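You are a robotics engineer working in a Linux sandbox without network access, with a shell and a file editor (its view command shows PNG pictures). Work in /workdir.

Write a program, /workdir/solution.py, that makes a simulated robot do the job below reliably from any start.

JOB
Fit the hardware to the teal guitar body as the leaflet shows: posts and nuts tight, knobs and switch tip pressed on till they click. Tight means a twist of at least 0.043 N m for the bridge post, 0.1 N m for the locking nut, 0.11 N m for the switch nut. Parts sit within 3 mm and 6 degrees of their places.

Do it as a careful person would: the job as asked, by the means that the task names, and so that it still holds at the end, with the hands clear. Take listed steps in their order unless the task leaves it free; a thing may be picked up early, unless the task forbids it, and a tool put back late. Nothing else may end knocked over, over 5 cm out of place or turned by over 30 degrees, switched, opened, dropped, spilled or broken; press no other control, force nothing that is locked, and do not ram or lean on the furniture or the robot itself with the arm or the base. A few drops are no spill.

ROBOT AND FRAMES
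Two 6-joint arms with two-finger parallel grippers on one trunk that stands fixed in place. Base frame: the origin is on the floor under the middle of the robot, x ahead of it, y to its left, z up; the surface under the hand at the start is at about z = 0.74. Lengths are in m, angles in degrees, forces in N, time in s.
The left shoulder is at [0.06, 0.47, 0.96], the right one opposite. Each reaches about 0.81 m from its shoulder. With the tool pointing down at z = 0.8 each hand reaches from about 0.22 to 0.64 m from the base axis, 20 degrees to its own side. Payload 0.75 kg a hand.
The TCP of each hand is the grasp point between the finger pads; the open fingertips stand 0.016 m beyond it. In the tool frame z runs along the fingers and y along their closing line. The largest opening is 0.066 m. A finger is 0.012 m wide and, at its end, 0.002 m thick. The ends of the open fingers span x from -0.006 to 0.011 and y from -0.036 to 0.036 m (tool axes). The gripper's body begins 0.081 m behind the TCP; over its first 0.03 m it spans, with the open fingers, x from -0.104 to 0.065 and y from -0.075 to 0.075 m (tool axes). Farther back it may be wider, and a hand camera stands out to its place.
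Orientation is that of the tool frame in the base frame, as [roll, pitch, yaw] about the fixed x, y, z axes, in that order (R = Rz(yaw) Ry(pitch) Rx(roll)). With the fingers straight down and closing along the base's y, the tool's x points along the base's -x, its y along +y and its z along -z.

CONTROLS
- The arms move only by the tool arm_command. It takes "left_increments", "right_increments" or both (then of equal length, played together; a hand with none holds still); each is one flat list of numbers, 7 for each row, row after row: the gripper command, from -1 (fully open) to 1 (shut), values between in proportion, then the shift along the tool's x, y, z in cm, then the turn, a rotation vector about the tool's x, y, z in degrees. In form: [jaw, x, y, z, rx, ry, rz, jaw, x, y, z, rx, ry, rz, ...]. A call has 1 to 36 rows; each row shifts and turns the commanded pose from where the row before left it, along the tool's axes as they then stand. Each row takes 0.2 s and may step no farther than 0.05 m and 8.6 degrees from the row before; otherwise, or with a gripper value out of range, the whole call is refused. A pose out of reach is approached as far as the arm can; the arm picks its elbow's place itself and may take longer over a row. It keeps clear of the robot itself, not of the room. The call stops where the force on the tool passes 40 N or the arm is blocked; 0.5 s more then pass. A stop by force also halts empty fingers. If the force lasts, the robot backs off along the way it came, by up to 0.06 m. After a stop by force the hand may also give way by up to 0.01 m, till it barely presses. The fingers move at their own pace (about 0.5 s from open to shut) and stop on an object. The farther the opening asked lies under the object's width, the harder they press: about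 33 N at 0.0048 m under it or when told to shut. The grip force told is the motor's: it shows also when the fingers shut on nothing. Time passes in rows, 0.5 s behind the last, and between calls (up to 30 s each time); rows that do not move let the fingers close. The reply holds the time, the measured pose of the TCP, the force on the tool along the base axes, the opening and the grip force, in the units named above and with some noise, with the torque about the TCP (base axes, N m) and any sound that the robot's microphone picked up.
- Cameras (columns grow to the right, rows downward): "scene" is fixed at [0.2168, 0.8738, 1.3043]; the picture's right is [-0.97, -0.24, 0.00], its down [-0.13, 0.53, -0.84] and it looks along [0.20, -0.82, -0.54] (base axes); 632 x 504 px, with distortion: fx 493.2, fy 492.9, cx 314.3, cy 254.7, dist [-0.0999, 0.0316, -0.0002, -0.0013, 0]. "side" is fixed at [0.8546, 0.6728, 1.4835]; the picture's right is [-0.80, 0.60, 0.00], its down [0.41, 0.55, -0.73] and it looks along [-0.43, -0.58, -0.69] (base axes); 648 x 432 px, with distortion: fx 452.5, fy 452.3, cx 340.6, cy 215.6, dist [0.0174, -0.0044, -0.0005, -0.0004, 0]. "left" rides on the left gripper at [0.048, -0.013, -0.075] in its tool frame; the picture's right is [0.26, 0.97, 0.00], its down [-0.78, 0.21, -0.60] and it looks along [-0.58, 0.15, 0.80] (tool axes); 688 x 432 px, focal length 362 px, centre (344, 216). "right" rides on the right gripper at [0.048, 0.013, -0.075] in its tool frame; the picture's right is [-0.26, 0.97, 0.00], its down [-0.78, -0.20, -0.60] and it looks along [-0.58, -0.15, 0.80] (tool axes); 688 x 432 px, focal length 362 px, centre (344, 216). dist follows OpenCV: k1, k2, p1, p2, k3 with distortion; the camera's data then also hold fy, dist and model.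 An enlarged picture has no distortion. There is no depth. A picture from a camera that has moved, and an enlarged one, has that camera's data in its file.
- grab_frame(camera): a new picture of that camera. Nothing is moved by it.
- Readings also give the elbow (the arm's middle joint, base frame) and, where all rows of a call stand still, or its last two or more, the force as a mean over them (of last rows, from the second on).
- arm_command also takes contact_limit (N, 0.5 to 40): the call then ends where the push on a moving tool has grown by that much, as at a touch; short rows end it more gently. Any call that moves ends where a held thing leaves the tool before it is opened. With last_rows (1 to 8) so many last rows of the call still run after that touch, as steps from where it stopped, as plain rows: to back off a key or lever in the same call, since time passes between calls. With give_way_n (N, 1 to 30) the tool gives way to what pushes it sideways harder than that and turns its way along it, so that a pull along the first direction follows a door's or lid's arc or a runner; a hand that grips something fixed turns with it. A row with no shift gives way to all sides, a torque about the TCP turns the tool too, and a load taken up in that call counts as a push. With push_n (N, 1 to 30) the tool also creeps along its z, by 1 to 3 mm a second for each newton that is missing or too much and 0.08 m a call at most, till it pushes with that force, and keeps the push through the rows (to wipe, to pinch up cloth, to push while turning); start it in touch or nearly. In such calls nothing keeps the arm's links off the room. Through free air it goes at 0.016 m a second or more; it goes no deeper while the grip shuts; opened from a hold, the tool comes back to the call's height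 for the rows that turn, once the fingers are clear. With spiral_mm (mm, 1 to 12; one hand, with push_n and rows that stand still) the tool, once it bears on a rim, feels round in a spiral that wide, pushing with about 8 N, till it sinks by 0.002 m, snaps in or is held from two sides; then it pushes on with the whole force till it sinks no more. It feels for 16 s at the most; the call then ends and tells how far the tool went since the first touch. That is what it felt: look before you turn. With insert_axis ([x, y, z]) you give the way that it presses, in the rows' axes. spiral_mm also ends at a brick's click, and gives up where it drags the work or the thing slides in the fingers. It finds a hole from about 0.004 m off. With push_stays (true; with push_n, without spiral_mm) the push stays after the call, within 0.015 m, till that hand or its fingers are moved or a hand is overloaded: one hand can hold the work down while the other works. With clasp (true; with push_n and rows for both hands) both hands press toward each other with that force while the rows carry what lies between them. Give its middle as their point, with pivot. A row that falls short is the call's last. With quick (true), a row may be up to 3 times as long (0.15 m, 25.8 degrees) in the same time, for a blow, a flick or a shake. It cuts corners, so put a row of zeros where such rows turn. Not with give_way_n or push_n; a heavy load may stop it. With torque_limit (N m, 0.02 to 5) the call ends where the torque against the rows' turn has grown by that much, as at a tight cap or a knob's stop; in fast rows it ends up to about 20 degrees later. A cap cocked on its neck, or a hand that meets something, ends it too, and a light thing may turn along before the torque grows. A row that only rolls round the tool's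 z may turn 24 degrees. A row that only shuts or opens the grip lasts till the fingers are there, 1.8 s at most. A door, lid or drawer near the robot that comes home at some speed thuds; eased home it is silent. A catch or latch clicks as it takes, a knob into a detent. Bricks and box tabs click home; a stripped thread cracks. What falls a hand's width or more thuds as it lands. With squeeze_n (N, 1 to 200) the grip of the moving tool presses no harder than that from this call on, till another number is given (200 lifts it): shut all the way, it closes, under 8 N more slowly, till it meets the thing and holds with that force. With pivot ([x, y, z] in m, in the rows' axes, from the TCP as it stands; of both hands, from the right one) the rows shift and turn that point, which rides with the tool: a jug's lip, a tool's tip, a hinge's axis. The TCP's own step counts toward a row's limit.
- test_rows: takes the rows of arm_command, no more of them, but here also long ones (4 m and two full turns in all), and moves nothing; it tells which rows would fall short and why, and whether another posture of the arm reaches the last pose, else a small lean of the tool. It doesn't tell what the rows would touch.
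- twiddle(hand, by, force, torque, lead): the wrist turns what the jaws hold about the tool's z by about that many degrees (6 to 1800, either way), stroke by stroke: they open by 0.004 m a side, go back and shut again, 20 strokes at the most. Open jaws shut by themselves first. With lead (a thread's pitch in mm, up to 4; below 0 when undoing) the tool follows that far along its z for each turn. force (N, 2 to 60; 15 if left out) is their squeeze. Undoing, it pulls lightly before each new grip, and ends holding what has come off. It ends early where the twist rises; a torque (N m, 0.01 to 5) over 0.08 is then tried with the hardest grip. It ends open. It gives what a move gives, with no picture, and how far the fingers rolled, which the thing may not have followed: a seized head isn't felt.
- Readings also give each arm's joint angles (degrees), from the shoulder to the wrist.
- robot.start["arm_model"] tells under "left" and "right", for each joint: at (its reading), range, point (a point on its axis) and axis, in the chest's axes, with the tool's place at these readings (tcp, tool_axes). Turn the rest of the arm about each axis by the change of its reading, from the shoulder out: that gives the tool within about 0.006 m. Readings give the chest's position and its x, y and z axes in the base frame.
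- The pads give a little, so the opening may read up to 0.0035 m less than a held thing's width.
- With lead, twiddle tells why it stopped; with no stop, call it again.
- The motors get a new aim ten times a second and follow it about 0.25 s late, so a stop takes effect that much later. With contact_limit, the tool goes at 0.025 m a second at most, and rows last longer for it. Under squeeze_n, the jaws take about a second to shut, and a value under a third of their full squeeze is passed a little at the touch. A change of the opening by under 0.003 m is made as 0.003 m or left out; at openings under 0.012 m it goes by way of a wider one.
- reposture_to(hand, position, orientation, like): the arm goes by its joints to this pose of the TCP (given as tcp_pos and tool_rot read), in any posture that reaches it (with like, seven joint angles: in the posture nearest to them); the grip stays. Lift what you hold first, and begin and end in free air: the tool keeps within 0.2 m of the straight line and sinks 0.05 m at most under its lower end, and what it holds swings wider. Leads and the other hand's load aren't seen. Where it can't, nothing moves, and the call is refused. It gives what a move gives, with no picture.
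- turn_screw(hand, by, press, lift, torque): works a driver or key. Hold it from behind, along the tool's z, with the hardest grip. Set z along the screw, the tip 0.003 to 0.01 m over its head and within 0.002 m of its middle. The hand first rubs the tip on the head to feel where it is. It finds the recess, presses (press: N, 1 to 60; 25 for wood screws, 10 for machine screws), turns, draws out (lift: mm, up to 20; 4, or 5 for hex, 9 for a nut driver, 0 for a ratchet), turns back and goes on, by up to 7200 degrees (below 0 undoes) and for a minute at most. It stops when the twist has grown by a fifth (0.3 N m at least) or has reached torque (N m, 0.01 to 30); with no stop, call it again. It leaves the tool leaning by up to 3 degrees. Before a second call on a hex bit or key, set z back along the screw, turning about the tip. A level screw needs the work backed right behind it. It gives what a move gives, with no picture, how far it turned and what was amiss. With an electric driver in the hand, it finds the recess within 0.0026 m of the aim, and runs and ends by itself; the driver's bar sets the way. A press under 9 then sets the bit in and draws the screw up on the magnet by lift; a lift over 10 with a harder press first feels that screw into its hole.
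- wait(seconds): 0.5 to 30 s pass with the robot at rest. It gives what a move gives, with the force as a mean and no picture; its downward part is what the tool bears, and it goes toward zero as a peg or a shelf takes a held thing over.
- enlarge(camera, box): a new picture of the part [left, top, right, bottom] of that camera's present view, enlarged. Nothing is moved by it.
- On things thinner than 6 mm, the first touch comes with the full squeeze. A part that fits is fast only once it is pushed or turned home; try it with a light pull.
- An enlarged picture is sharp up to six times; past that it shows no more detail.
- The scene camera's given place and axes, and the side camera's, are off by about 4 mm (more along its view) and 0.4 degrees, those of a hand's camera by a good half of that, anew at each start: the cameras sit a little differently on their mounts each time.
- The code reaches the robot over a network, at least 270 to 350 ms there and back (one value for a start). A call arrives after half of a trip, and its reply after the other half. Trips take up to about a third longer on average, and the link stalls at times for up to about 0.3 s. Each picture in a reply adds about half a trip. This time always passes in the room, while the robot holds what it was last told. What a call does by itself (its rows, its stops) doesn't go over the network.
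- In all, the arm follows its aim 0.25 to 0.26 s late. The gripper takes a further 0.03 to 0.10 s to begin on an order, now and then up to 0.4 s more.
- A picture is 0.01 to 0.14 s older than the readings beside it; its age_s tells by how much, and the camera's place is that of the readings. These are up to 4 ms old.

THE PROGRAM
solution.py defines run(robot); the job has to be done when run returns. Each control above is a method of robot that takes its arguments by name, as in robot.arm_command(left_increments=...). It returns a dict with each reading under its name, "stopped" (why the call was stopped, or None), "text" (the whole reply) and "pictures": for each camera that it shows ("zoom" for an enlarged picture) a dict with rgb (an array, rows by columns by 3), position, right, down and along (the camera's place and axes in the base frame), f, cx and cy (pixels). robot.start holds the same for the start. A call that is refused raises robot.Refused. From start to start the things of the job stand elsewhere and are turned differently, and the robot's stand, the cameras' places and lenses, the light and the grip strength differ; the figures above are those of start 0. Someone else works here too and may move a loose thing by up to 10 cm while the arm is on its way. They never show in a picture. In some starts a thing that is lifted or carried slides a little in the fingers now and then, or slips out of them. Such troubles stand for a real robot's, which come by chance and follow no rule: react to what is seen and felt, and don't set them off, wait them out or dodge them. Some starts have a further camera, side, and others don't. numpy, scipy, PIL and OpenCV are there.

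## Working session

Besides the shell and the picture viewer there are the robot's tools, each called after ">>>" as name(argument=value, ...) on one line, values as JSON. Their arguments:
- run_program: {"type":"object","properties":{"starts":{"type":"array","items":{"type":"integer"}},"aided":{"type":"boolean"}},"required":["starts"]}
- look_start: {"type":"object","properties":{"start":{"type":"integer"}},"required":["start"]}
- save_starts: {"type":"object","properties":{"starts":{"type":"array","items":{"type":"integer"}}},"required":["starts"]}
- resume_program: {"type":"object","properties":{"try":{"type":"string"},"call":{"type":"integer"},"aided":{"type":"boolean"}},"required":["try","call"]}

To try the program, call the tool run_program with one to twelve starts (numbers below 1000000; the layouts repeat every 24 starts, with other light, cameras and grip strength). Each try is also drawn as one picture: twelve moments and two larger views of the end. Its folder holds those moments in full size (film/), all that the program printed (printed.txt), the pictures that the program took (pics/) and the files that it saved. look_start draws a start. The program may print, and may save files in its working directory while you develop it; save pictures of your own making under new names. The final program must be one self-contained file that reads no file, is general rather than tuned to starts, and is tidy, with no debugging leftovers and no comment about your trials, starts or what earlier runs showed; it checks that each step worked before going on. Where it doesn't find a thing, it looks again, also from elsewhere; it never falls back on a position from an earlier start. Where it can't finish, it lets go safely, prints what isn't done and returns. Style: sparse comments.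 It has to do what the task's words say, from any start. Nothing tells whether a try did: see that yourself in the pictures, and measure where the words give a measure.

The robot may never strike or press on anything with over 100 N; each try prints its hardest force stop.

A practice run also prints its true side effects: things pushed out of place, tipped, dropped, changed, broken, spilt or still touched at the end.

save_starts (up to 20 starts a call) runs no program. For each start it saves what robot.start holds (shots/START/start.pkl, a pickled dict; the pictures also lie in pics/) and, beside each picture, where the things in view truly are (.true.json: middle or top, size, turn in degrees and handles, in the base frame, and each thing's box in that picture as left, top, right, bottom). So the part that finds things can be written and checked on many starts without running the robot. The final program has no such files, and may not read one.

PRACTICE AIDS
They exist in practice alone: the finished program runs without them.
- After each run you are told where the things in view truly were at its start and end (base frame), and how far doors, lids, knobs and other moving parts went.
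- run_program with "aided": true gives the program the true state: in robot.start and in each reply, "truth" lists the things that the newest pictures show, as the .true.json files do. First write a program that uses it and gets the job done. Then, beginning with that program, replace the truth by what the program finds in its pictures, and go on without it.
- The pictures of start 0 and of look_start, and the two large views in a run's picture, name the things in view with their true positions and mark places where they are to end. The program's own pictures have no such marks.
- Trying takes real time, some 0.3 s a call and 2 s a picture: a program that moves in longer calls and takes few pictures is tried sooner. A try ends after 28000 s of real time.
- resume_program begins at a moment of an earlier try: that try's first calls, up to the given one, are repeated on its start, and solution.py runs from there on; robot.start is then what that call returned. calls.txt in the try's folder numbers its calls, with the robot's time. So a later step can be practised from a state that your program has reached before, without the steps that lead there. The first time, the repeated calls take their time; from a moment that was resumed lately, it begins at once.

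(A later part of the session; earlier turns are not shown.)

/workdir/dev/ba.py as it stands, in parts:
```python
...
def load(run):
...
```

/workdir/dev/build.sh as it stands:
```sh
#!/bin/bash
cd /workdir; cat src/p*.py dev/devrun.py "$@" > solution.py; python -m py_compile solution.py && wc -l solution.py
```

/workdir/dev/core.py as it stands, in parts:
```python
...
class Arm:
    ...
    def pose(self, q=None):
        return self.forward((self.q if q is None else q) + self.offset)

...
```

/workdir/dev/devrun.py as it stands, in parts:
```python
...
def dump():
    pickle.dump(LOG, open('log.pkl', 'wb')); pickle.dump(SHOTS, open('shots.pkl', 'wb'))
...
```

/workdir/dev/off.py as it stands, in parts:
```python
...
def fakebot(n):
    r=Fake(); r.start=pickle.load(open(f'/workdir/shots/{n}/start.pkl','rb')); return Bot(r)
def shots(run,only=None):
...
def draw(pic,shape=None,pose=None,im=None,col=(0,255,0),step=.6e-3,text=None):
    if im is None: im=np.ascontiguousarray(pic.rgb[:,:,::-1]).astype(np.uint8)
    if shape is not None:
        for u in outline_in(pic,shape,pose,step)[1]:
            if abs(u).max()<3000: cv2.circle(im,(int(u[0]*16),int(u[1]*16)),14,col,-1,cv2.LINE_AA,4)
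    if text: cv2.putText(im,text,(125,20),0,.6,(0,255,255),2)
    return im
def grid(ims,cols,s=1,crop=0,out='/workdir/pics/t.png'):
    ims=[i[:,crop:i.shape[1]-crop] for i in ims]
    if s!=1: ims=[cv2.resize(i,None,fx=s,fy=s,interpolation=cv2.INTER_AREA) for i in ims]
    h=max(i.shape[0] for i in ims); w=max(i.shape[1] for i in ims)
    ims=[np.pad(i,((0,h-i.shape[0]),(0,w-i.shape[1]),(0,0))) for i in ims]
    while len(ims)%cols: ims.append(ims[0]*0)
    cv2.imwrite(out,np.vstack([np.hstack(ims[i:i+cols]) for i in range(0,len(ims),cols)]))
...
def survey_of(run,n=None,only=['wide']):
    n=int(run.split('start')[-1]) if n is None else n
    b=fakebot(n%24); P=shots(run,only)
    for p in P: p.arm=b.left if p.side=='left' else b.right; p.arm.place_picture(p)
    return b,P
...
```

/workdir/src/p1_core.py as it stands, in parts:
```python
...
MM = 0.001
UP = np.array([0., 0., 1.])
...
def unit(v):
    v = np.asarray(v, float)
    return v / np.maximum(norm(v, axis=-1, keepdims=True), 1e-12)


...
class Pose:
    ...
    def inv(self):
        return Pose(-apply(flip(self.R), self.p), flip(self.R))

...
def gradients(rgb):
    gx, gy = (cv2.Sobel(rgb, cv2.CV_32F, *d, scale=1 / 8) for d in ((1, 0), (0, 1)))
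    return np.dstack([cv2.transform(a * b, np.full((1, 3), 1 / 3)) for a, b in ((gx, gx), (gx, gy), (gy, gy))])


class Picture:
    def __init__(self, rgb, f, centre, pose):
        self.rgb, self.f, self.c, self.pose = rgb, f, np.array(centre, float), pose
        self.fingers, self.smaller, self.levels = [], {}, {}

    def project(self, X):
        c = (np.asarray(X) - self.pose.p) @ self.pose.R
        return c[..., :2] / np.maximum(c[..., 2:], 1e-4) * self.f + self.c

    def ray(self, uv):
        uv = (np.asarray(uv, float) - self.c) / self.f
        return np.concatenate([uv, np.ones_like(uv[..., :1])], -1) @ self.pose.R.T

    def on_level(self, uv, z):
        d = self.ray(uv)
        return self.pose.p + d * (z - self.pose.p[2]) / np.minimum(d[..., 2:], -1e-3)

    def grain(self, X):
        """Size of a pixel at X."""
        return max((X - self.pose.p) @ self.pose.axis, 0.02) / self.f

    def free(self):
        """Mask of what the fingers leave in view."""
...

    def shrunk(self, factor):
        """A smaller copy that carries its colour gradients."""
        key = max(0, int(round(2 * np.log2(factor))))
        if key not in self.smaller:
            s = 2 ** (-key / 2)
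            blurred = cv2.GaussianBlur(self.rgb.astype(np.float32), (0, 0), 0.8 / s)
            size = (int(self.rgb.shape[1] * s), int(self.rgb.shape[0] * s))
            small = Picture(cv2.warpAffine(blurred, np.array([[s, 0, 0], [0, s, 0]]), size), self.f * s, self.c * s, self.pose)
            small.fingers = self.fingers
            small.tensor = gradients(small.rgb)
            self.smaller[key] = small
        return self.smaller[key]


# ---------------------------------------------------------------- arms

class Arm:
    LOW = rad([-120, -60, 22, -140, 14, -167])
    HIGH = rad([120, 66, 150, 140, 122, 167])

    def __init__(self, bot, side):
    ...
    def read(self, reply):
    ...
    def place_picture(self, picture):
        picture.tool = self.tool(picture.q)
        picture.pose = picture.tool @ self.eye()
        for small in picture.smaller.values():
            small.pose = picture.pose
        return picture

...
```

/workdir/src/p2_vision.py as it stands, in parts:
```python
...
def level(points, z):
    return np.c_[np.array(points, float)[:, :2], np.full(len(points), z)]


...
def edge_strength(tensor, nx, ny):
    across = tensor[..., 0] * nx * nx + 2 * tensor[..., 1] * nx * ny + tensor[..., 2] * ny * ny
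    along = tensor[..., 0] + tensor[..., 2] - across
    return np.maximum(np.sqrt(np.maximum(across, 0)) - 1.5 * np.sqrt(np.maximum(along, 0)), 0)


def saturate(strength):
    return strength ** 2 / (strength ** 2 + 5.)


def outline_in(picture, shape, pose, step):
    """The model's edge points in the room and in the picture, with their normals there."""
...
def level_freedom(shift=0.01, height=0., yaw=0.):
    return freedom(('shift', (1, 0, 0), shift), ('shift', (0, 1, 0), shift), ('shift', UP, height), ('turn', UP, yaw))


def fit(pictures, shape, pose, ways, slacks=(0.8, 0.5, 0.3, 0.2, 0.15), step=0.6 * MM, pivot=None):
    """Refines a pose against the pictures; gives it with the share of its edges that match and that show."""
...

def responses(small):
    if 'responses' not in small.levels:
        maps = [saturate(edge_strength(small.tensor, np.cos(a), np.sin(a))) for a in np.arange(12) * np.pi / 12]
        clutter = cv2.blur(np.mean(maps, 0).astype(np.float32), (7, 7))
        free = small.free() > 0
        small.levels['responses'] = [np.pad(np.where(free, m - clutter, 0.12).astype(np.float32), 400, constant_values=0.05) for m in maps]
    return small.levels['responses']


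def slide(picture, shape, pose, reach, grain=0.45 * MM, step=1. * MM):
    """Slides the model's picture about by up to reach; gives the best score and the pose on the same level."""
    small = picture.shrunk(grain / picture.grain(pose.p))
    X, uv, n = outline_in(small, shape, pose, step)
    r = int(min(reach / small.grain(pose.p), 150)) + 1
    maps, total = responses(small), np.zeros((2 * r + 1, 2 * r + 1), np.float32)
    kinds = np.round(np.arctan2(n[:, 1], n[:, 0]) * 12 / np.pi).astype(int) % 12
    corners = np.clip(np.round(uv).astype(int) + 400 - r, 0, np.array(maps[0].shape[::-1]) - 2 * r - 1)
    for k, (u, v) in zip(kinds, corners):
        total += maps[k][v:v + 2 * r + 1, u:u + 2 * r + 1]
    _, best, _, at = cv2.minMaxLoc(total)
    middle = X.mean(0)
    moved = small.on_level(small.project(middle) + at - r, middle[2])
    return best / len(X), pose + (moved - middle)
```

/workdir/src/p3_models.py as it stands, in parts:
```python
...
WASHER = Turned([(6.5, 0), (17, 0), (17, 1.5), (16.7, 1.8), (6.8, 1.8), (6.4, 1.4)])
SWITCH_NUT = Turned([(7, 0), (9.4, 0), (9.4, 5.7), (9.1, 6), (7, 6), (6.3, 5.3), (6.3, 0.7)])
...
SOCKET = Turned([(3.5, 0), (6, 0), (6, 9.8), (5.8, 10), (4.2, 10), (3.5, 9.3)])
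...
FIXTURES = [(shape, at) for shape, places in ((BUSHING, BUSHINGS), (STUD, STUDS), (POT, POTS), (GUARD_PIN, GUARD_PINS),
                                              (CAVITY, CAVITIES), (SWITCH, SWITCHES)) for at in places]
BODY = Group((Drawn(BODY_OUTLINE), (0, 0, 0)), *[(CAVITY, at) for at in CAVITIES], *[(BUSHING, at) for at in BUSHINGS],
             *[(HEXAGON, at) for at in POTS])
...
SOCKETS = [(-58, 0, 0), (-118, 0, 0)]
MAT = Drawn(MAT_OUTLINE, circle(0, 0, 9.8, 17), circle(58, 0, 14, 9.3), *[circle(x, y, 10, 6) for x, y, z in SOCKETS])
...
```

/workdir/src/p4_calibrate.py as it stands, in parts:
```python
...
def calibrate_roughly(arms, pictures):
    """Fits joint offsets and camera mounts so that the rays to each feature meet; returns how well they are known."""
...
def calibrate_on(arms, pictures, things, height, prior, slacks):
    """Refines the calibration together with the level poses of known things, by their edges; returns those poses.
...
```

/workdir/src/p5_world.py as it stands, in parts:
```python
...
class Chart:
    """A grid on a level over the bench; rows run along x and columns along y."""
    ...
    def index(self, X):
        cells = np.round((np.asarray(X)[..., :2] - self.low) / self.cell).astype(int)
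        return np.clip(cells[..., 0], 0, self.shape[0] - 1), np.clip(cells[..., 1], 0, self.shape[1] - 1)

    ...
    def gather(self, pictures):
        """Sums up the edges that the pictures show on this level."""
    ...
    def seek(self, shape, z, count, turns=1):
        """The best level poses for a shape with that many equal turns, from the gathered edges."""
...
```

```bash
cd /workdir && cat dev/off.py dev/mont.py dev/shape.py dev/crude.py
```

```text
import sys,pickle,glob,cv2,time,numpy as np
np.set_printoptions(precision=2,suppress=True,linewidth=200)
for f in sorted(glob.glob('/workdir/src/p*.py')): exec(compile(open(f).read(),f,'exec'))
class Fake: pass
def fakebot(n):
    r=Fake(); r.start=pickle.load(open(f'/workdir/shots/{n}/start.pkl','rb')); return Bot(r)
def shots(run,only=None):
    out=[]
    for i,s in enumerate(pickle.load(open(run+'/shots.pkl','rb'))):
        if only and not any(o in s['name'] for o in only): continue
        f=glob.glob('%s/s%03d_*'%(run,i))[0]
        p=Picture(cv2.imread(f)[:,:,::-1].copy(),s['f'],s['c'],Pose(s['p'],s['R'])); p.i=i
        p.__dict__.update({k:v for k,v in s.items() if k not in('p','R','tool')})
        if 'tool' in s:
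            p.tool=Pose(*s['tool']); p.fingers=s.get('fingers') or [(p.pose.inv@p.tool)@c for c in finger_hulls(p.opening)]
        out.append(p)
    return out
def draw(pic,shape=None,pose=None,im=None,col=(0,255,0),step=.6e-3,text=None):
    if im is None: im=np.ascontiguousarray(pic.rgb[:,:,::-1]).astype(np.uint8)
    if shape is not None:
        for u in outline_in(pic,shape,pose,step)[1]:
            if abs(u).max()<3000: cv2.circle(im,(int(u[0]*16),int(u[1]*16)),14,col,-1,cv2.LINE_AA,4)
    if text: cv2.putText(im,text,(125,20),0,.6,(0,255,255),2)
    return im
def grid(ims,cols,s=1,crop=0,out='/workdir/pics/t.png'):
    ims=[i[:,crop:i.shape[1]-crop] for i in ims]
    if s!=1: ims=[cv2.resize(i,None,fx=s,fy=s,interpolation=cv2.INTER_AREA) for i in ims]
    h=max(i.shape[0] for i in ims); w=max(i.shape[1] for i in ims)
    ims=[np.pad(i,((0,h-i.shape[0]),(0,w-i.shape[1]),(0,0))) for i in ims]
    while len(ims)%cols: ims.append(ims[0]*0)
    cv2.imwrite(out,np.vstack([np.hstack(ims[i:i+cols]) for i in range(0,len(ims),cols)]))
def rect(pic,O,a,b,ea,eb,k=16,step=2):
    xs=np.arange(-ea,ea,1/k); ys=np.arange(eb[1],eb[0],-1/k)
    P=O+xs[None,:,None]*a/1000+ys[:,None,None]*b/1000
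    im=cv2.remap(pic.rgb[:,:,::-1],pic.project(P).astype(np.float32),None,cv2.INTER_LINEAR); g=im.copy()
    for x in range(-int(ea//step)*step,int(ea)+1,step):
        u=int((x+ea)*k); cv2.line(g,(u,0),(u,len(ys)),(0,255,0) if x%(5*step) else (0,0,255)); cv2.putText(im,str(x),(u-5,10),0,.33,(255,255,0))
    for y in range(-int(-eb[0]//step)*step,int(eb[1])+1,step):
        v=int((eb[1]-y)*k); cv2.line(g,(0,v),(len(xs),v),(0,255,0) if y%(5*step) else (0,0,255)); cv2.putText(im,str(y),(0,v+3),0,.33,(255,255,0))
    im=cv2.addWeighted(im,.8,g,.2,0); cv2.putText(im,getattr(pic,'name',''),(30,len(ys)-5),0,.5,(0,255,255)); return im
def tri(pics,uvs):
    A=np.zeros((3,3));b=np.zeros(3)
    for p,uv in zip(pics,uvs):
        d=unit(p.ray(uv)); M=np.eye(3)-np.outer(d,d); A+=M;b+=M@p.pose.p
    return np.linalg.solve(A,b)
def side(pic,O,ea=12,eb=(-6,20),**k):
    d=unit((O-pic.pose.p)*[1,1,0]); return rect(pic,np.array(O),np.cross(d,UP),UP,ea,eb,**k)
def survey_of(run,n=None,only=['wide']):
    n=int(run.split('start')[-1]) if n is None else n
    b=fakebot(n%24); P=shots(run,only)
    for p in P: p.arm=b.left if p.side=='left' else b.right; p.arm.place_picture(p)
    return b,P
def calibrated(run):
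    b,P=survey_of(run)
    for a,c in zip(b.arms,pickle.load(open(run+'/cal.pkl','rb'))[0]): a.offset,a.mount=c[:6],c[6:]
    for p in P: p.arm.place_picture(p)
    return b,P
def mosaic(P,z,cell=.001,slant=45,**k):
    ch=Chart(z,cell,**k); A=np.array([np.where(ch.shown(p,slant)[...,None]>0,ch.warp(p,p.rgb),np.nan) for p in P],np.float16)
    import warnings; warnings.simplefilter('ignore')
    out=np.zeros(A.shape[1:],np.uint8)
    for i in range(0,len(out),50): out[i:i+50]=np.nan_to_num(np.nanmedian(A[:,i:i+50].astype(np.float32),0))
    return ch,out
def topview(ch,im,step=.05):
    im=np.ascontiguousarray(im[::-1,::-1,::-1]); H,W=im.shape[:2]
    for x in np.arange(.0,1,step):
        r=int(H-1-(x-ch.low[0])/ch.cell); cv2.line(im,(0,r),(12,r),(0,255,0)); cv2.putText(im,'%.2f'%x,(14,r+4),0,.4,(0,255,0))
    for y in np.arange(-.8,.8,step):
        c=int(W-1-(y-ch.low[1])/ch.cell); cv2.line(im,(c,0),(c,12),(0,255,0)); cv2.putText(im,'%.2f'%y,(c-14,24),0,.35,(0,255,0))
    return im
import json
def truth(n):
    T={}
    for f in glob.glob('/workdir/shots/%d/pics/*.true.json'%(n%24)):
        for t in json.load(open(f))['things']: T[t['name'],tuple(t['centre'])]=t
    return list(T.values())
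def known(n):
    run='runs/013_start%d'%n; b,P=calibrated(run); c=pickle.load(open(run+'/cal.pkl','rb')); return b,P,Pose(*c[1]),Pose(*c[2])
import sys,glob,cv2,numpy as np
def mont(files,cols=4,w=500,out='pics/t.png',crop=None):
    ims=[]
    for f in files:
        im=cv2.imread(f) if isinstance(f,str) else f
        if crop: im=im[:,crop:-crop]
        im=cv2.resize(im,(w,int(w*432/(688-2*(crop or 0)))),interpolation=cv2.INTER_AREA)
        if isinstance(f,str): cv2.putText(im,f.split('/')[-1][:-4],(3,14),0,.5,(0,255,0),1)
        ims.append(im)
    while len(ims)%cols: ims.append(ims[0]*0)
    cv2.imwrite(out,np.vstack([np.hstack(ims[i:i+cols]) for i in range(0,len(ims),cols)]))
if __name__=='__main__':
    mont(sys.argv[4:],int(sys.argv[1]),int(sys.argv[2]),crop=int(sys.argv[3]))
exec(open('/workdir/dev/off.py').read())
def tune(name,make,x0,pics,pose,ways,step=.5e-3,show=None,pre=.004):
    x=np.array(x0,float); sh=make(*x)
    ps=[slide(p,sh,pose,pre,.3e-3)[1] for p in pics]
    for p,q in zip(pics,ps):
        d=q.p-pose.p; p.pose=p.pose+(-d); p.smaller={}
    for sl in (.5,.3,.2,.15,.12,.12):
        pose=fit(pics,sh,pose,ways,(sl,sl),step)[0]
        for p in pics:
            q=fit([p],sh,pose,freedom(('shift',p.pose.R[:,0],.002),('shift',p.pose.R[:,1],.002)),(sl,sl),step)[0]
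            p.pose=p.pose+(pose.p-q.p); p.smaller={}
        sm=[p.shrunk(sl*MM/1.0/p.grain(pose.p)) for p in pics]
        def score(x):
            s=make(*x); t=0
            for m in sm:
                X,uv,n=outline_in(m,s,pose,step); k=m.sees(X); uv,n=uv[k],n[k]
                t+=np.log1p(edge_strength(cv2.remap(m.tensor,uv[None].astype(np.float32),None,cv2.INTER_LINEAR)[0],n[:,0],n[:,1])).mean()
            return t
        best=score(x)
        for i in range(len(x)):
            for d in (sl*.6,-sl*.6,sl*.25,-sl*.25):
                for _ in range(3):
                    y=x.copy(); y[i]+=d; s=score(y)
                    if s>best+1e-3: best,x=s,y
                    else: break
        sh=make(*x)
    pose,m,v=fit(pics,sh,pose,ways,(.2,.15),step)
    print(name,x,'pose',pose.p*1e3,pose.axis,'match %.2f'%m,flush=True)
    return [draw(p,sh,pose,step=step,text=name) for p in (pics if show is None else [pics[i] for i in show])]
CAL[4] = ([-0.70,-0.01,-0.29,3.33,-1.45,-2.31,-0.6,-0.9,2.1,0.03,0.35,0.06],[0.09,-0.13,0.14,-1.72,0.0,0.22,-2.6,-2.2,1.5,-0.18,0.26,0.0])
CAL[18] = ([0.23,0.35,-0.19,0.05,0.00,-2.76,1.8,-1.0,0.6,-0.08,-0.1,0.06],[0.26,0.06,0.08,-1.54,0.74,0.15,5.4,1.0,-1.9,0.08,0.0,0.01])
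PARK = rad([5, -10, 95, 0, 85, 0])
def between(a, b, n):
    w = rotvec(b.R @ a.R.T)
    return [Pose(a.p + (b.p - a.p) * t, turn(w * t) @ a.R) for t in np.arange(1, n + 1) / n]
def line(arm, pose, n=None, gain=0.7, **kw):
    a = arm.tool(); n = n or max(3, int(norm(pose.p - a.p) / 0.008))
    qs = [arm.solve(p) for p in between(a, pose, n)]
    assert min(arm.room(q) for q in qs) > 0, deg(qs[-1])
    return arm.move(qs, gain, **kw)
def travel(arm, pose, z=0.88):
    arm.bias = arm.bias * 0
    q = arm.solve(pose) if isinstance(pose, Pose) else pose; assert arm.room(q) > 0, deg(q)
    up = lambda q: q - np.eye(6)[1] * max(0, z - arm.tool(q).p[2]) / norm((arm.tool(q).p - arm.shoulder)[:2])
    return arm.move([up(arm.q), up(q), q], rest=2)
def err(arm, pose):
    t = arm.tool(); return np.r_[(t.p - pose.p) / MM, deg(rotvec(t.R @ pose.R.T))]
def home(arm, point, goal, way=-UP, gate=2.5 * MM, tol=0.6 * MM, end=0.7 * MM):
    for i in range(14):
        e = goal - arm.tool() @ point; s = e @ way; side = e - s * way
        say('   home', -e / MM, 'lag', deg(arm.aim - arm.q), 'rot', deg(arm.bias[1]))
        if s < end: break
        left = s - min(s / 2 + 1.5 * MM, 6 * MM)
        if norm(side) > tol and s > gate - 1 * MM and i < 9: left = max(left, gate)
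        arm.nudge(point, side + (s - max(left, 0)) * way, way)
def view_q(arm, X, distance, azimuth=None, slant=20, ray=(0, -.35, 1), low=0.79):
    yaw, lean, roll = (g.ravel() for g in np.meshgrid(np.arange(-180, 180, 10), np.arange(-30, 61, 7.5), np.arange(-30, 31, 10)))
    R = hand_axes(yaw, lean, roll); spot = arm.eye() @ (unit(ray) * distance)
    poses = Pose(X - apply(R, spot), R); q = arm.solve(poses)
    d = apply(R, arm.eye().R @ unit(ray))
    want = -UP * np.cos(rad(slant)) + heading(bearing(X - arm.shoulder) + (azimuth or 0)) * np.sin(rad(slant))
    cost = angle_between(d, want) + 0.05 * deg(abs(q[:, 5])) + 1e3 * (arm.room(q) < 3) + 1e3 * (poses.p[:, 2] < low)
    return q[cost.argmin()] if cost.min() < 1e3 else None
def locate(arm, shape, pose, name, half=0.02, reach=0.008, height=0., pics=()):
    pic = keep(name, arm.look(pose.p + UP * shape.height / 2, half))
    s, p = slide(pic, shape, pose, reach)
    if pics:
        p1 = slide(pics[0], shape, pose, reach)[1]; mid = UP * shape.height * .7
        A = np.zeros((3, 3)); b = np.zeros(3)
        for c, x in ((pic.pose.p, p.p + mid), (pics[0].pose.p, p1.p + mid)):
            d = unit(x - c); M = np.eye(3) - np.outer(d, d); A += M; b += M @ c
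        p = Pose(np.linalg.solve(A, b) - mid, p.R)
    p, m, v = fit([pic, *pics], shape, p, level_freedom(height=0.003 if pics else height))
    say(name, 'at', p.p / MM, 'slide %.2f match %.2f vis %.2f' % (s, m, v))
    return p
def state(arm, what):
    say(what, 'tcp', arm.tool().p / MM, 'lag', deg(arm.aim - arm.q), 'F', arm.force, 'T', arm.torque, 'open %.1f grip %.1f' % (arm.opening / MM, arm.squeeze))
def pick(arm, shape, pose, name, yaw, lean=0., clear=0.002, squeeze=15, wide=0.012, x=1.5):
    R = hand_axes(yaw, lean); pad = np.array([x * MM, 0, PAD[2]])
    g = lambda p: Pose(p.p + UP * (clear + .005 * abs(np.sin(rad(lean)))) - R @ pad, R)
    arm.grip(2 * shape.radius + wide)
    travel(arm, view_q(arm, pose.p, 0.17, 90, 25)); first = keep(name + '1', arm.look(pose.p + UP * shape.height / 2, .022))
    travel(arm, g(pose) + UP * 0.035, 0.82)
    pose = locate(arm, shape, pose, name, pics=[first])
    line(arm, g(pose) + UP * 0.018); home(arm, pad, g(pose) @ pad); say('at', err(arm, g(pose)))
    arm.grip(0., squeeze_n=squeeze); state(arm, 'shut')
    pose = locate(arm, shape, pose, name + '_shut', reach=0.003)
    held = arm.tool().inv @ pose
    say('held', held.p / MM, held.axis)
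    line(arm, arm.tool() + UP * 0.04, gain=0); state(arm, 'lifted')
    keep(name + '_up', arm.look((arm.tool() @ held).p, 0.02))
    return held
def bring(arm, held, shape, seat, name, top, yaw, lean=0.):
    R = hand_axes(yaw, lean)
    g = lambda s, h: Pose(s.p + UP * h - R @ held.p, R)
    travel(arm, view_q(arm, seat.p, 0.19, 90, 25, (0, -.45, 1), low=.835)); first = keep(name + '1', arm.look(seat.p + UP * shape.height / 2, .025))
    travel(arm, g(seat, top + 0.035), 0.85)
    seat = locate(arm, shape, seat, name, half=0.025, pics=[first], reach=.012)
    line(arm, g(seat, top + 0.018)); home(arm, held.p, seat.p + UP * top)
    keep(name + '_over', arm.look(seat.p + UP * top, 0.025))
    return seat, g
```

```bash
cd /workdir && dev/build.sh dev/x1.py
```

```text
1247 solution.py
```

>>> run_program(starts=[2,3,6,7,10,11,12,14,16,19,20,22])

```text
start 2: the simulator could not run this start; take another

start 3: the simulator could not run this start; take another

start 6: the simulator could not run this start; take another

start 7: the program ran to its end; ended at 452 s after 287 calls; force stops 0; side effects: none; picture: runs/022_start7/film.png
truly, at the start (base frame, m): covered pickup middle [0.359, -0.239, 0.753], turned -64.0 degrees; pickup ring middle [0.527, -0.258, 0.744], turned -78.0 degrees; brass spacer middle [0.362, 0.337, 0.754], turned -36.0 degrees; covered pickup middle [0.347, -0.334, 0.753], turned 87.0 degrees; pickup ring middle [0.552, -0.362, 0.744], turned -178.0 degrees; brass spacer middle [0.654, 0.324, 0.744], turned 127.0 degrees; bridge middle [0.395, -0.412, 0.746], turned 68.0 degrees; tailpiece middle [0.49, -0.413, 0.747], turned -168.0 degrees; switch washer middle [0.485, 0.314, 0.759], turned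 -90.0 degrees; finger guard middle [0.644, -0.365, 0.755], turned -73.0 degrees; bridge post middle [0.572, 0.382, 0.758], turned 141.0 degrees; locking nut middle [0.571, 0.445, 0.756], turned -114.0 degrees; bridge post middle [0.383, 0.381, 0.758], turned -132.0 degrees; locking nut middle [0.748, 0.252, 0.746], turned -85.0 degrees; control knob middle [0.689, 0.398, 0.747], turned 17.0 degrees; control knob middle [0.311, 0.324, 0.747], turned -94.0 degrees
truly, at the end (base frame, m): covered pickup middle [0.359, -0.239, 0.753], turned -64.0 degrees; pickup ring middle [0.527, -0.258, 0.744], turned -78.0 degrees; brass spacer middle [0.362, 0.337, 0.754], turned -36.0 degrees; covered pickup middle [0.347, -0.334, 0.753], turned 87.0 degrees; pickup ring middle [0.552, -0.362, 0.744], turned -178.0 degrees; brass spacer middle [0.654, 0.324, 0.744], turned 127.0 degrees; bridge middle [0.395, -0.412, 0.746], turned 68.0 degrees; tailpiece middle [0.49, -0.413, 0.747], turned -168.0 degrees; switch washer middle [0.485, 0.314, 0.759], turned -90.0 degrees; finger guard middle [0.644, -0.365, 0.755], turned -73.0 degrees; bridge post middle [0.572, 0.382, 0.758], turned 141.0 degrees; locking nut middle [0.571, 0.445, 0.756], turned -114.0 degrees; bridge post middle [0.383, 0.381, 0.758], turned -132.0 degrees; locking nut middle [0.748, 0.252, 0.746], turned -85.0 degrees; control knob middle [0.689, 0.398, 0.747], turned 17.0 degrees; control knob middle [0.311, 0.324, 0.747], turned -94.0 degrees

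start 10: the simulator could not run this start; take another

start 11: the simulator could not run this start; take another

start 12: the simulator could not run this start; take another

start 14: the simulator could not run this start; take another

start 16: the program ran to its end; ended at 392 s after 263 calls; force stops 0; side effects: none; picture: runs/022_start16/film.png
truly, at the start (base frame, m): covered pickup middle [0.525, -0.399, 0.753], turned 22.0 degrees; pickup ring middle [0.493, -0.282, 0.744], turned 117.0 degrees; brass spacer middle [0.344, 0.393, 0.754], turned 101.0 degrees; covered pickup middle [0.403, -0.242, 0.753], turned -170.0 degrees; pickup ring middle [0.334, -0.276, 0.744], turned -174.0 degrees; brass spacer middle [0.382, 0.325, 0.754], turned 14.0 degrees; bridge middle [0.695, -0.33, 0.746], turned -160.0 degrees; tailpiece middle [0.351, -0.44, 0.747], turned -162.0 degrees; switch washer middle [0.485, 0.314, 0.759], turned -90.0 degrees; finger guard middle [0.61, -0.303, 0.755], turned -85.0 degrees; bridge post middle [0.614, 0.439, 0.758], turned -48.0 degrees; locking nut middle [0.325, 0.43, 0.746], turned -177.0 degrees; bridge post middle [0.674, 0.351, 0.748], turned -13.0 degrees; locking nut middle [0.325, 0.303, 0.746], turned -106.0 degrees; control knob middle [0.432, 0.394, 0.757], turned -13.0 degrees; control knob middle [0.588, 0.309, 0.757], turned -30.0 degrees
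truly, at the end (base frame, m): covered pickup middle [0.525, -0.399, 0.753], turned 22.0 degrees; pickup ring middle [0.493, -0.282, 0.744], turned 117.0 degrees; brass spacer middle [0.344, 0.393, 0.754], turned 101.0 degrees; covered pickup middle [0.403, -0.242, 0.753], turned -170.0 degrees; pickup ring middle [0.334, -0.276, 0.744], turned -174.0 degrees; brass spacer middle [0.382, 0.325, 0.754], turned 14.0 degrees; bridge middle [0.695, -0.33, 0.746], turned -160.0 degrees; tailpiece middle [0.351, -0.44, 0.747], turned -162.0 degrees; switch washer middle [0.485, 0.314, 0.759], turned -90.0 degrees; finger guard middle [0.61, -0.303, 0.755], turned -85.0 degrees; bridge post middle [0.614, 0.439, 0.758], turned -48.0 degrees; locking nut middle [0.325, 0.43, 0.746], turned -177.0 degrees; bridge post middle [0.674, 0.351, 0.748], turned -13.0 degrees; locking nut middle [0.325, 0.303, 0.746], turned -106.0 degrees; control knob middle [0.432, 0.394, 0.757], turned -13.0 degrees; control knob middle [0.588, 0.309, 0.757], turned -30.0 degrees

start 19: the simulator could not run this start; take another

start 20: the simulator could not run this start; take another

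start 22: the simulator could not run this start; take another
```

```bash
cd /workdir && ls runs | tail -15 && for d in runs/022_*; do echo == $d; ls $d | wc -l; cat $d/out.txt 2>/dev/null | cut -c1-200; done; free -g; df -h . | tail -1
```

```text
020_start4
021_start18
021_start4
022_start10
022_start11
022_start12
022_start14
022_start16
022_start19
022_start2
022_start20
022_start22
022_start3
022_start6
022_start7
== runs/022_start10
40
== runs/022_start11
40
== runs/022_start12
40
[78 123s] guard [ 688.87 -300.94  753.34] -50 0.67
== runs/022_start14
40
== runs/022_start16
182
[78 122s] guard [ 607.94 -303.11  753.08] -85 0.68
[78 122s] ring [ 329.94 -275.35  738.22] 95 0.66
[78 122s] ring [ 489.3  -282.24  738.84] 26 0.69
[78 122s] pickup [ 399.14 -241.04  738.35] 99 0.72
[78 122s] pickup [ 520.77 -399.19  737.89] 112 0.67
[78 122s] tail [ 345.85 -439.72  738.44] 107 0.55
[78 122s] bridge [ 691.08 -332.67  739.13] 110 0.54
[78 122s] specks 17
[140 197s] specks seen
[210 299s] marks seen
[262 381s] marks seen
== runs/022_start19
40
== runs/022_start2
40
== runs/022_start20
40
== runs/022_start22
40
== runs/022_start3
40
== runs/022_start6
40
== runs/022_start7
203
[78 130s] guard [ 638.7  -366.9   753.25] -73 0.60
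[78 130s] ring [ 544.4  -365.44  738.64] 92 0.59
[78 130s] ring [ 520.45 -261.22  738.26] 11 0.65
[78 130s] pickup [ 340.18 -336.47  738.58] 176 0.71
[78 130s] pickup [ 352.61 -240.68  738.74] 25 0.70
[78 130s] tail [ 482.19 -416.31  738.11] 102 0.61
[78 130s] bridge [ 387.19 -414.56  738.23] 158 0.63
[78 130s] specks 24
[164 231s] specks seen
[234 357s] marks seen
[286 444s] marks seen
               total        used        free      shared  buff/cache   available
Mem:               3           0           3           0           0           3
Swap:              0           0           0
/dev/vda        252G  2.6G   79G   4% /
```

```bash
cd /workdir && (dmesg 2>/dev/null | grep -i -E "oom|killed" | tail -5); ls runs/022_start10 | tail -5; cat runs/022_start10/printed.txt 2>/dev/null | tail -3; free -m; cat > /tmp/mem.py <<'E'
exec(open('/workdir/dev/off.py').read())
import resource
def mem(s): print(s, resource.getrusage(0).ru_maxrss//1024, 'MB', '%.1f'%time.process_time(), flush=True)
mem('import')
b,P=survey_of('runs/022_start7'); mem('loaded')
prior=calibrate_roughly(b.arms,P); mem('rough')
G = Chart(.789, .004).gather(P).seek(BODY, .789, 1)[0]; mem('G')
M = Chart(.75, .003).gather(P).seek(MAT, .75, 1)[0]; mem('M')
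G, M = calibrate_on(b.arms, P, [(BODY, G), (MAT, M)], .789, prior, (5, 4, 3, 2, 1.5, 1, .7, .5)); mem('cal')
print([sorted(p.smaller) for p in P[:3]])
E
OMP_NUM_THREADS=1 python /tmp/mem.py
```

```text
s032_wide.jpg
s033_wide.jpg
s034_wide.jpg
s035_wide.jpg
solution.py
               total        used        free      shared  buff/cache   available
Mem:            3984         373        3438          13         396        3611
Swap:              0           0           0
import 90 MB 0.6
loaded 128 MB 0.8
rough 220 MB 12.3
G 220 MB 15.4
M 289 MB 18.9
cal 611 MB 23.3
[[0, 1, 2, 3], [0, 1, 2, 3, 4, 5], [0, 1, 2, 3, 4, 5, 6, 7, 8, 9]]
```

```bash
cd /workdir && python - <<'E'
import re
s=open('src/p1_core.py').read()
s=s.replace('''class Picture:
    def __init__(self, rgb, f, centre, pose):
        self.rgb, self.f, self.c, self.pose = rgb, f, np.array(centre, float), pose
        self.fingers, self.smaller, self.levels = [], {}, {}
''','''class Picture:
    copies = {}

    def __init__(self, rgb, f, centre, pose):
        self.rgb, self.f, self.c, self.pose = rgb, f, np.array(centre, float), pose
        self.fingers, self.levels = [], {}
''')
a=s.index('    def shrunk(self, factor):'); b=s.index('# ---------------------------------------------------------------- arms')
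s=s[:a]+'''    def shrunk(self, factor):
        """A smaller copy that carries its colour gradients; the latest copies are kept."""
        key = self, max(0, int(round(2 * np.log2(factor))))
        small = self.copies.pop(key, None)
        if small is None:
            s = 2 ** (-key[1] / 2)
            whole = max(1, int(0.5 / s))
            rows, columns = np.array(self.rgb.shape[:2]) // whole
            coarse = cv2.resize(self.rgb[:rows * whole, :columns * whole].astype(np.float32), (columns, rows), interpolation=cv2.INTER_AREA)
            blurred, shift = cv2.GaussianBlur(coarse, (0, 0), 0.8 / s / whole), s * (whole - 1) / 2
            frame, size = np.array([[s * whole, 0, shift], [0, s * whole, shift]]), (int(self.rgb.shape[1] * s), int(self.rgb.shape[0] * s))
            small = Picture(cv2.warpAffine(blurred, frame, size, borderMode=cv2.BORDER_REPLICATE), self.f * s, self.c * s, None)
            small.fingers, small.tensor = self.fingers, gradients(small.rgb)
            while sum(p.rgb.size for p in self.copies.values()) > 3e6 or len(self.copies) > 60:
                del self.copies[next(iter(self.copies))]
        small.pose, self.copies[key] = self.pose, small
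        return small


'''+s[b:]
s=s.replace('''        for small in picture.smaller.values():
            small.pose = picture.pose
''','')
open('src/p1_core.py','w').write(s)
E
OMP_NUM_THREADS=1 python /tmp/mem.py 2>&1 | tail -8; python dev/mont.py 12 160 128 runs/022_start7/*speck*
```

```text
G 272 MB 13.4
M 272 MB 15.5
cal 272 MB 18.3
Traceback (most recent call last):
  File "/tmp/mem.py", line 10, in <module>
    print([sorted(p.smaller) for p in P[:3]])
                  ^^^^^^^^^
AttributeError: 'Picture' object has no attribute 'smaller'
```

View /workdir/pics/t.png

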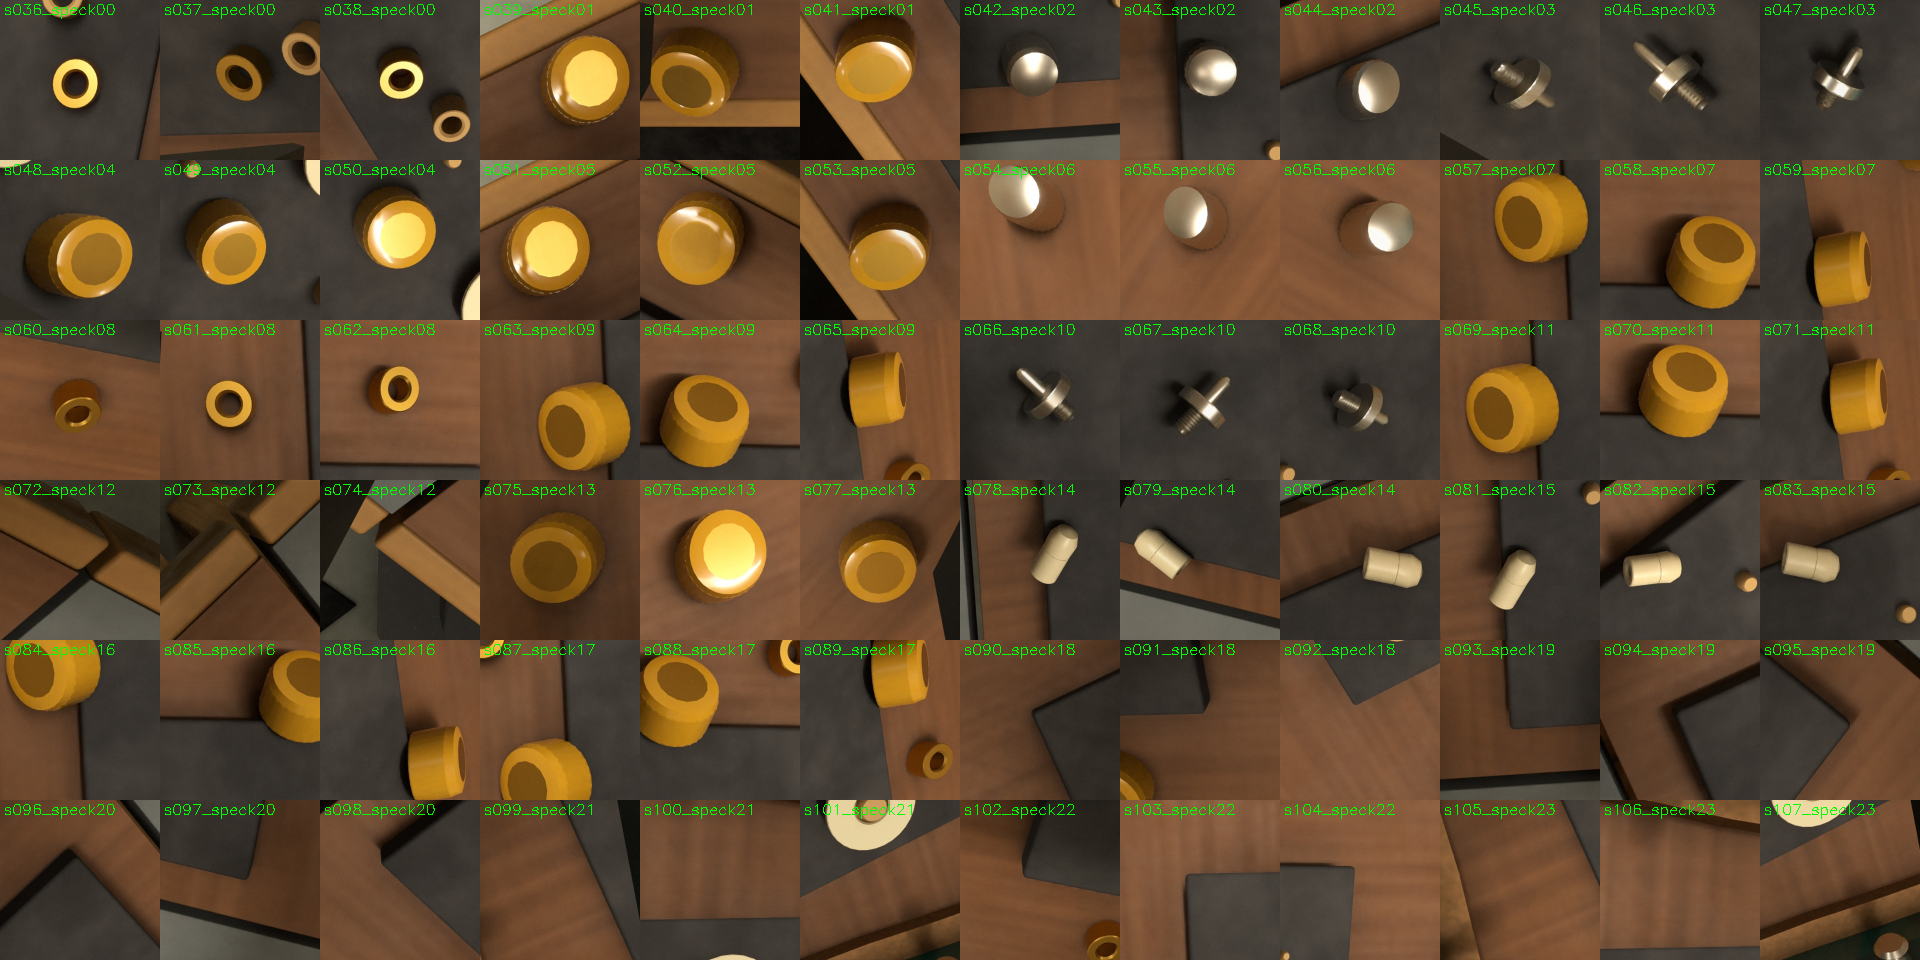

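```bash
cd /workdir && python dev/mont.py 13 150 108 runs/022_start7/*mark*
```

```text
(no output)
```

View /workdir/pics/t.png

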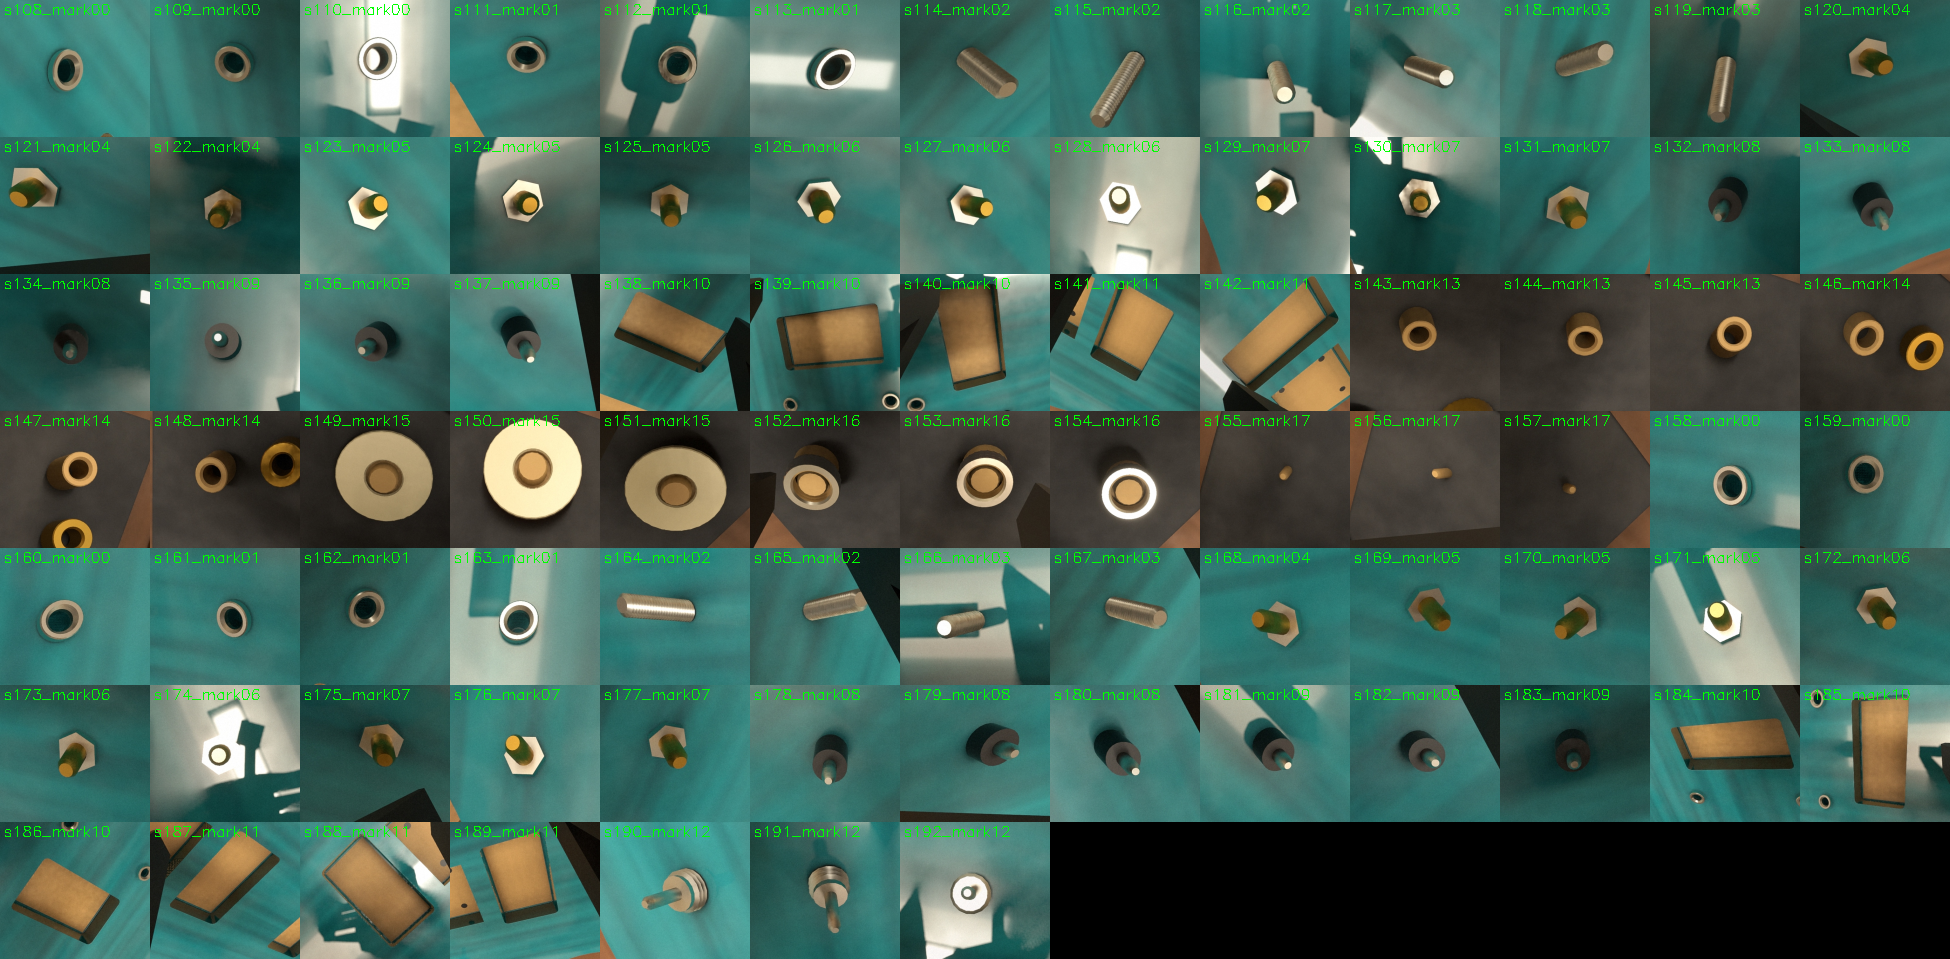

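```bash
cd /workdir && python - <<'E'
s=open('src/p2_vision.py').read()
a=s.index('def responses(small):')
s=s[:a]+'''def responses(small):
    """For twelve directions, how much more of an edge each pixel shows than its surroundings."""
    if 'responses' not in small.levels:
        maps = np.float32([saturate(edge_strength(small.tensor, np.cos(a), np.sin(a))) for a in np.arange(12) * np.pi / 12])
        maps = np.where(small.free() > 0, maps - cv2.blur(maps.mean(0), (7, 7)), np.float32(0.12))
        small.levels['responses'] = np.pad(maps, ((0, 0), (100, 100), (100, 100)), constant_values=0.05)
    return small.levels['responses']


def scores(small, uv, normals, r):
    """The summed response under these edge pixels, for each shift of up to r pixels."""
    windows = np.lib.stride_tricks.sliding_window_view(responses(small), (2 * r + 1,) * 2, (1, 2))
    u, v = np.clip(np.round(uv).astype(int) + 100 - r, 0, np.array(windows.shape[2:0:-1]) - 1).T
    return windows[np.round(np.arctan2(normals[:, 1], normals[:, 0]) * 12 / np.pi).astype(int) % 12, v, u].sum(0)


def slide(picture, shape, pose, reach, grain=0.45 * MM, step=1. * MM):
    """Slides the model's picture about by up to reach; gives the best score and the pose on the same level."""
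    small = picture.shrunk(grain / picture.grain(pose.p))
    X, uv, n = outline_in(small, shape, pose, step)
    r = int(min(reach / small.grain(pose.p), 48)) + 1
    _, best, _, at = cv2.minMaxLoc(scores(small, uv, n, r))
    middle = X.mean(0)
    moved = small.on_level(small.project(middle) + at - r, middle[2])
    return best / len(X), pose + (moved - middle)
'''
open('src/p2_vision.py','w').write(s)
E
cat >> dev/off.py <<'E'
def surveyed(run,only=None):
    n=int(run.split('start')[-1]); b=fakebot(n%24); c=pickle.load(open(run+'/cal.pkl','rb'))
    for a,v in zip(b.arms,c[0]): a.offset,a.mount=v[:6],v[6:]
    P=shots(run,only)
    for p in P: p.arm=b.left if p.side=='left' else b.right; p.arm.place_picture(p)
    return b,P,Pose(*c[1]),Pose(*c[2]),c
E
cat > /tmp/b1.py <<'E'
exec(open('/workdir/dev/off.py').read())
from scipy.optimize import least_squares
data={}
ims=[]
for run in ('runs/022_start7','runs/022_start16'):
    b,P,G,M,c=surveyed(run,['mark'])
    obs=[]
    for p in P:
        k=int(p.name[4:])
        if k<13: shape,at=FIXTURES[k]; pose=G@Pose(np.array(at)*MM)
        elif k<15: shape,at=SOCKET,SOCKETS[k-13]; pose=M@Pose(np.array(at)*MM)
        elif k==15: shape=WASHER; pose=M+UP*.008
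        elif k==16: shape=SWITCH_NUT; pose=M@Pose((.058,0,.008))
        else: continue
        s,q=slide(p,shape,pose,.008)
        q,m,v=fit([p],shape,q,level_freedom(.005))
        mid=outline_in(p,shape,q,1e-3)[0].mean(0)
        ims.append(draw(p,shape,q,text='%d %.2f %.2f'%(k,s,m),step=1e-3))
        obs.append(dict(k=k,side=p.side,q=p.q,ray=unit(p.pose.inv@mid),local=q.inv@mid,m=m,s=s,v=v,d=(q.p-pose.p)/MM))
    print(run, 'first offsets rms', np.sqrt(np.mean([o['d']**2 for o in obs],0)))
    data[run]=obs
pickle.dump(data,open('/tmp/marks.pkl','wb'))
grid(ims[:84],12,.35,108)
E
OMP_NUM_THREADS=1 python /tmp/b1.py
```

```text
runs/022_start7 first offsets rms [1.53 1.52 0.  ]
runs/022_start16 first offsets rms [1.42 1.6  0.  ]
```

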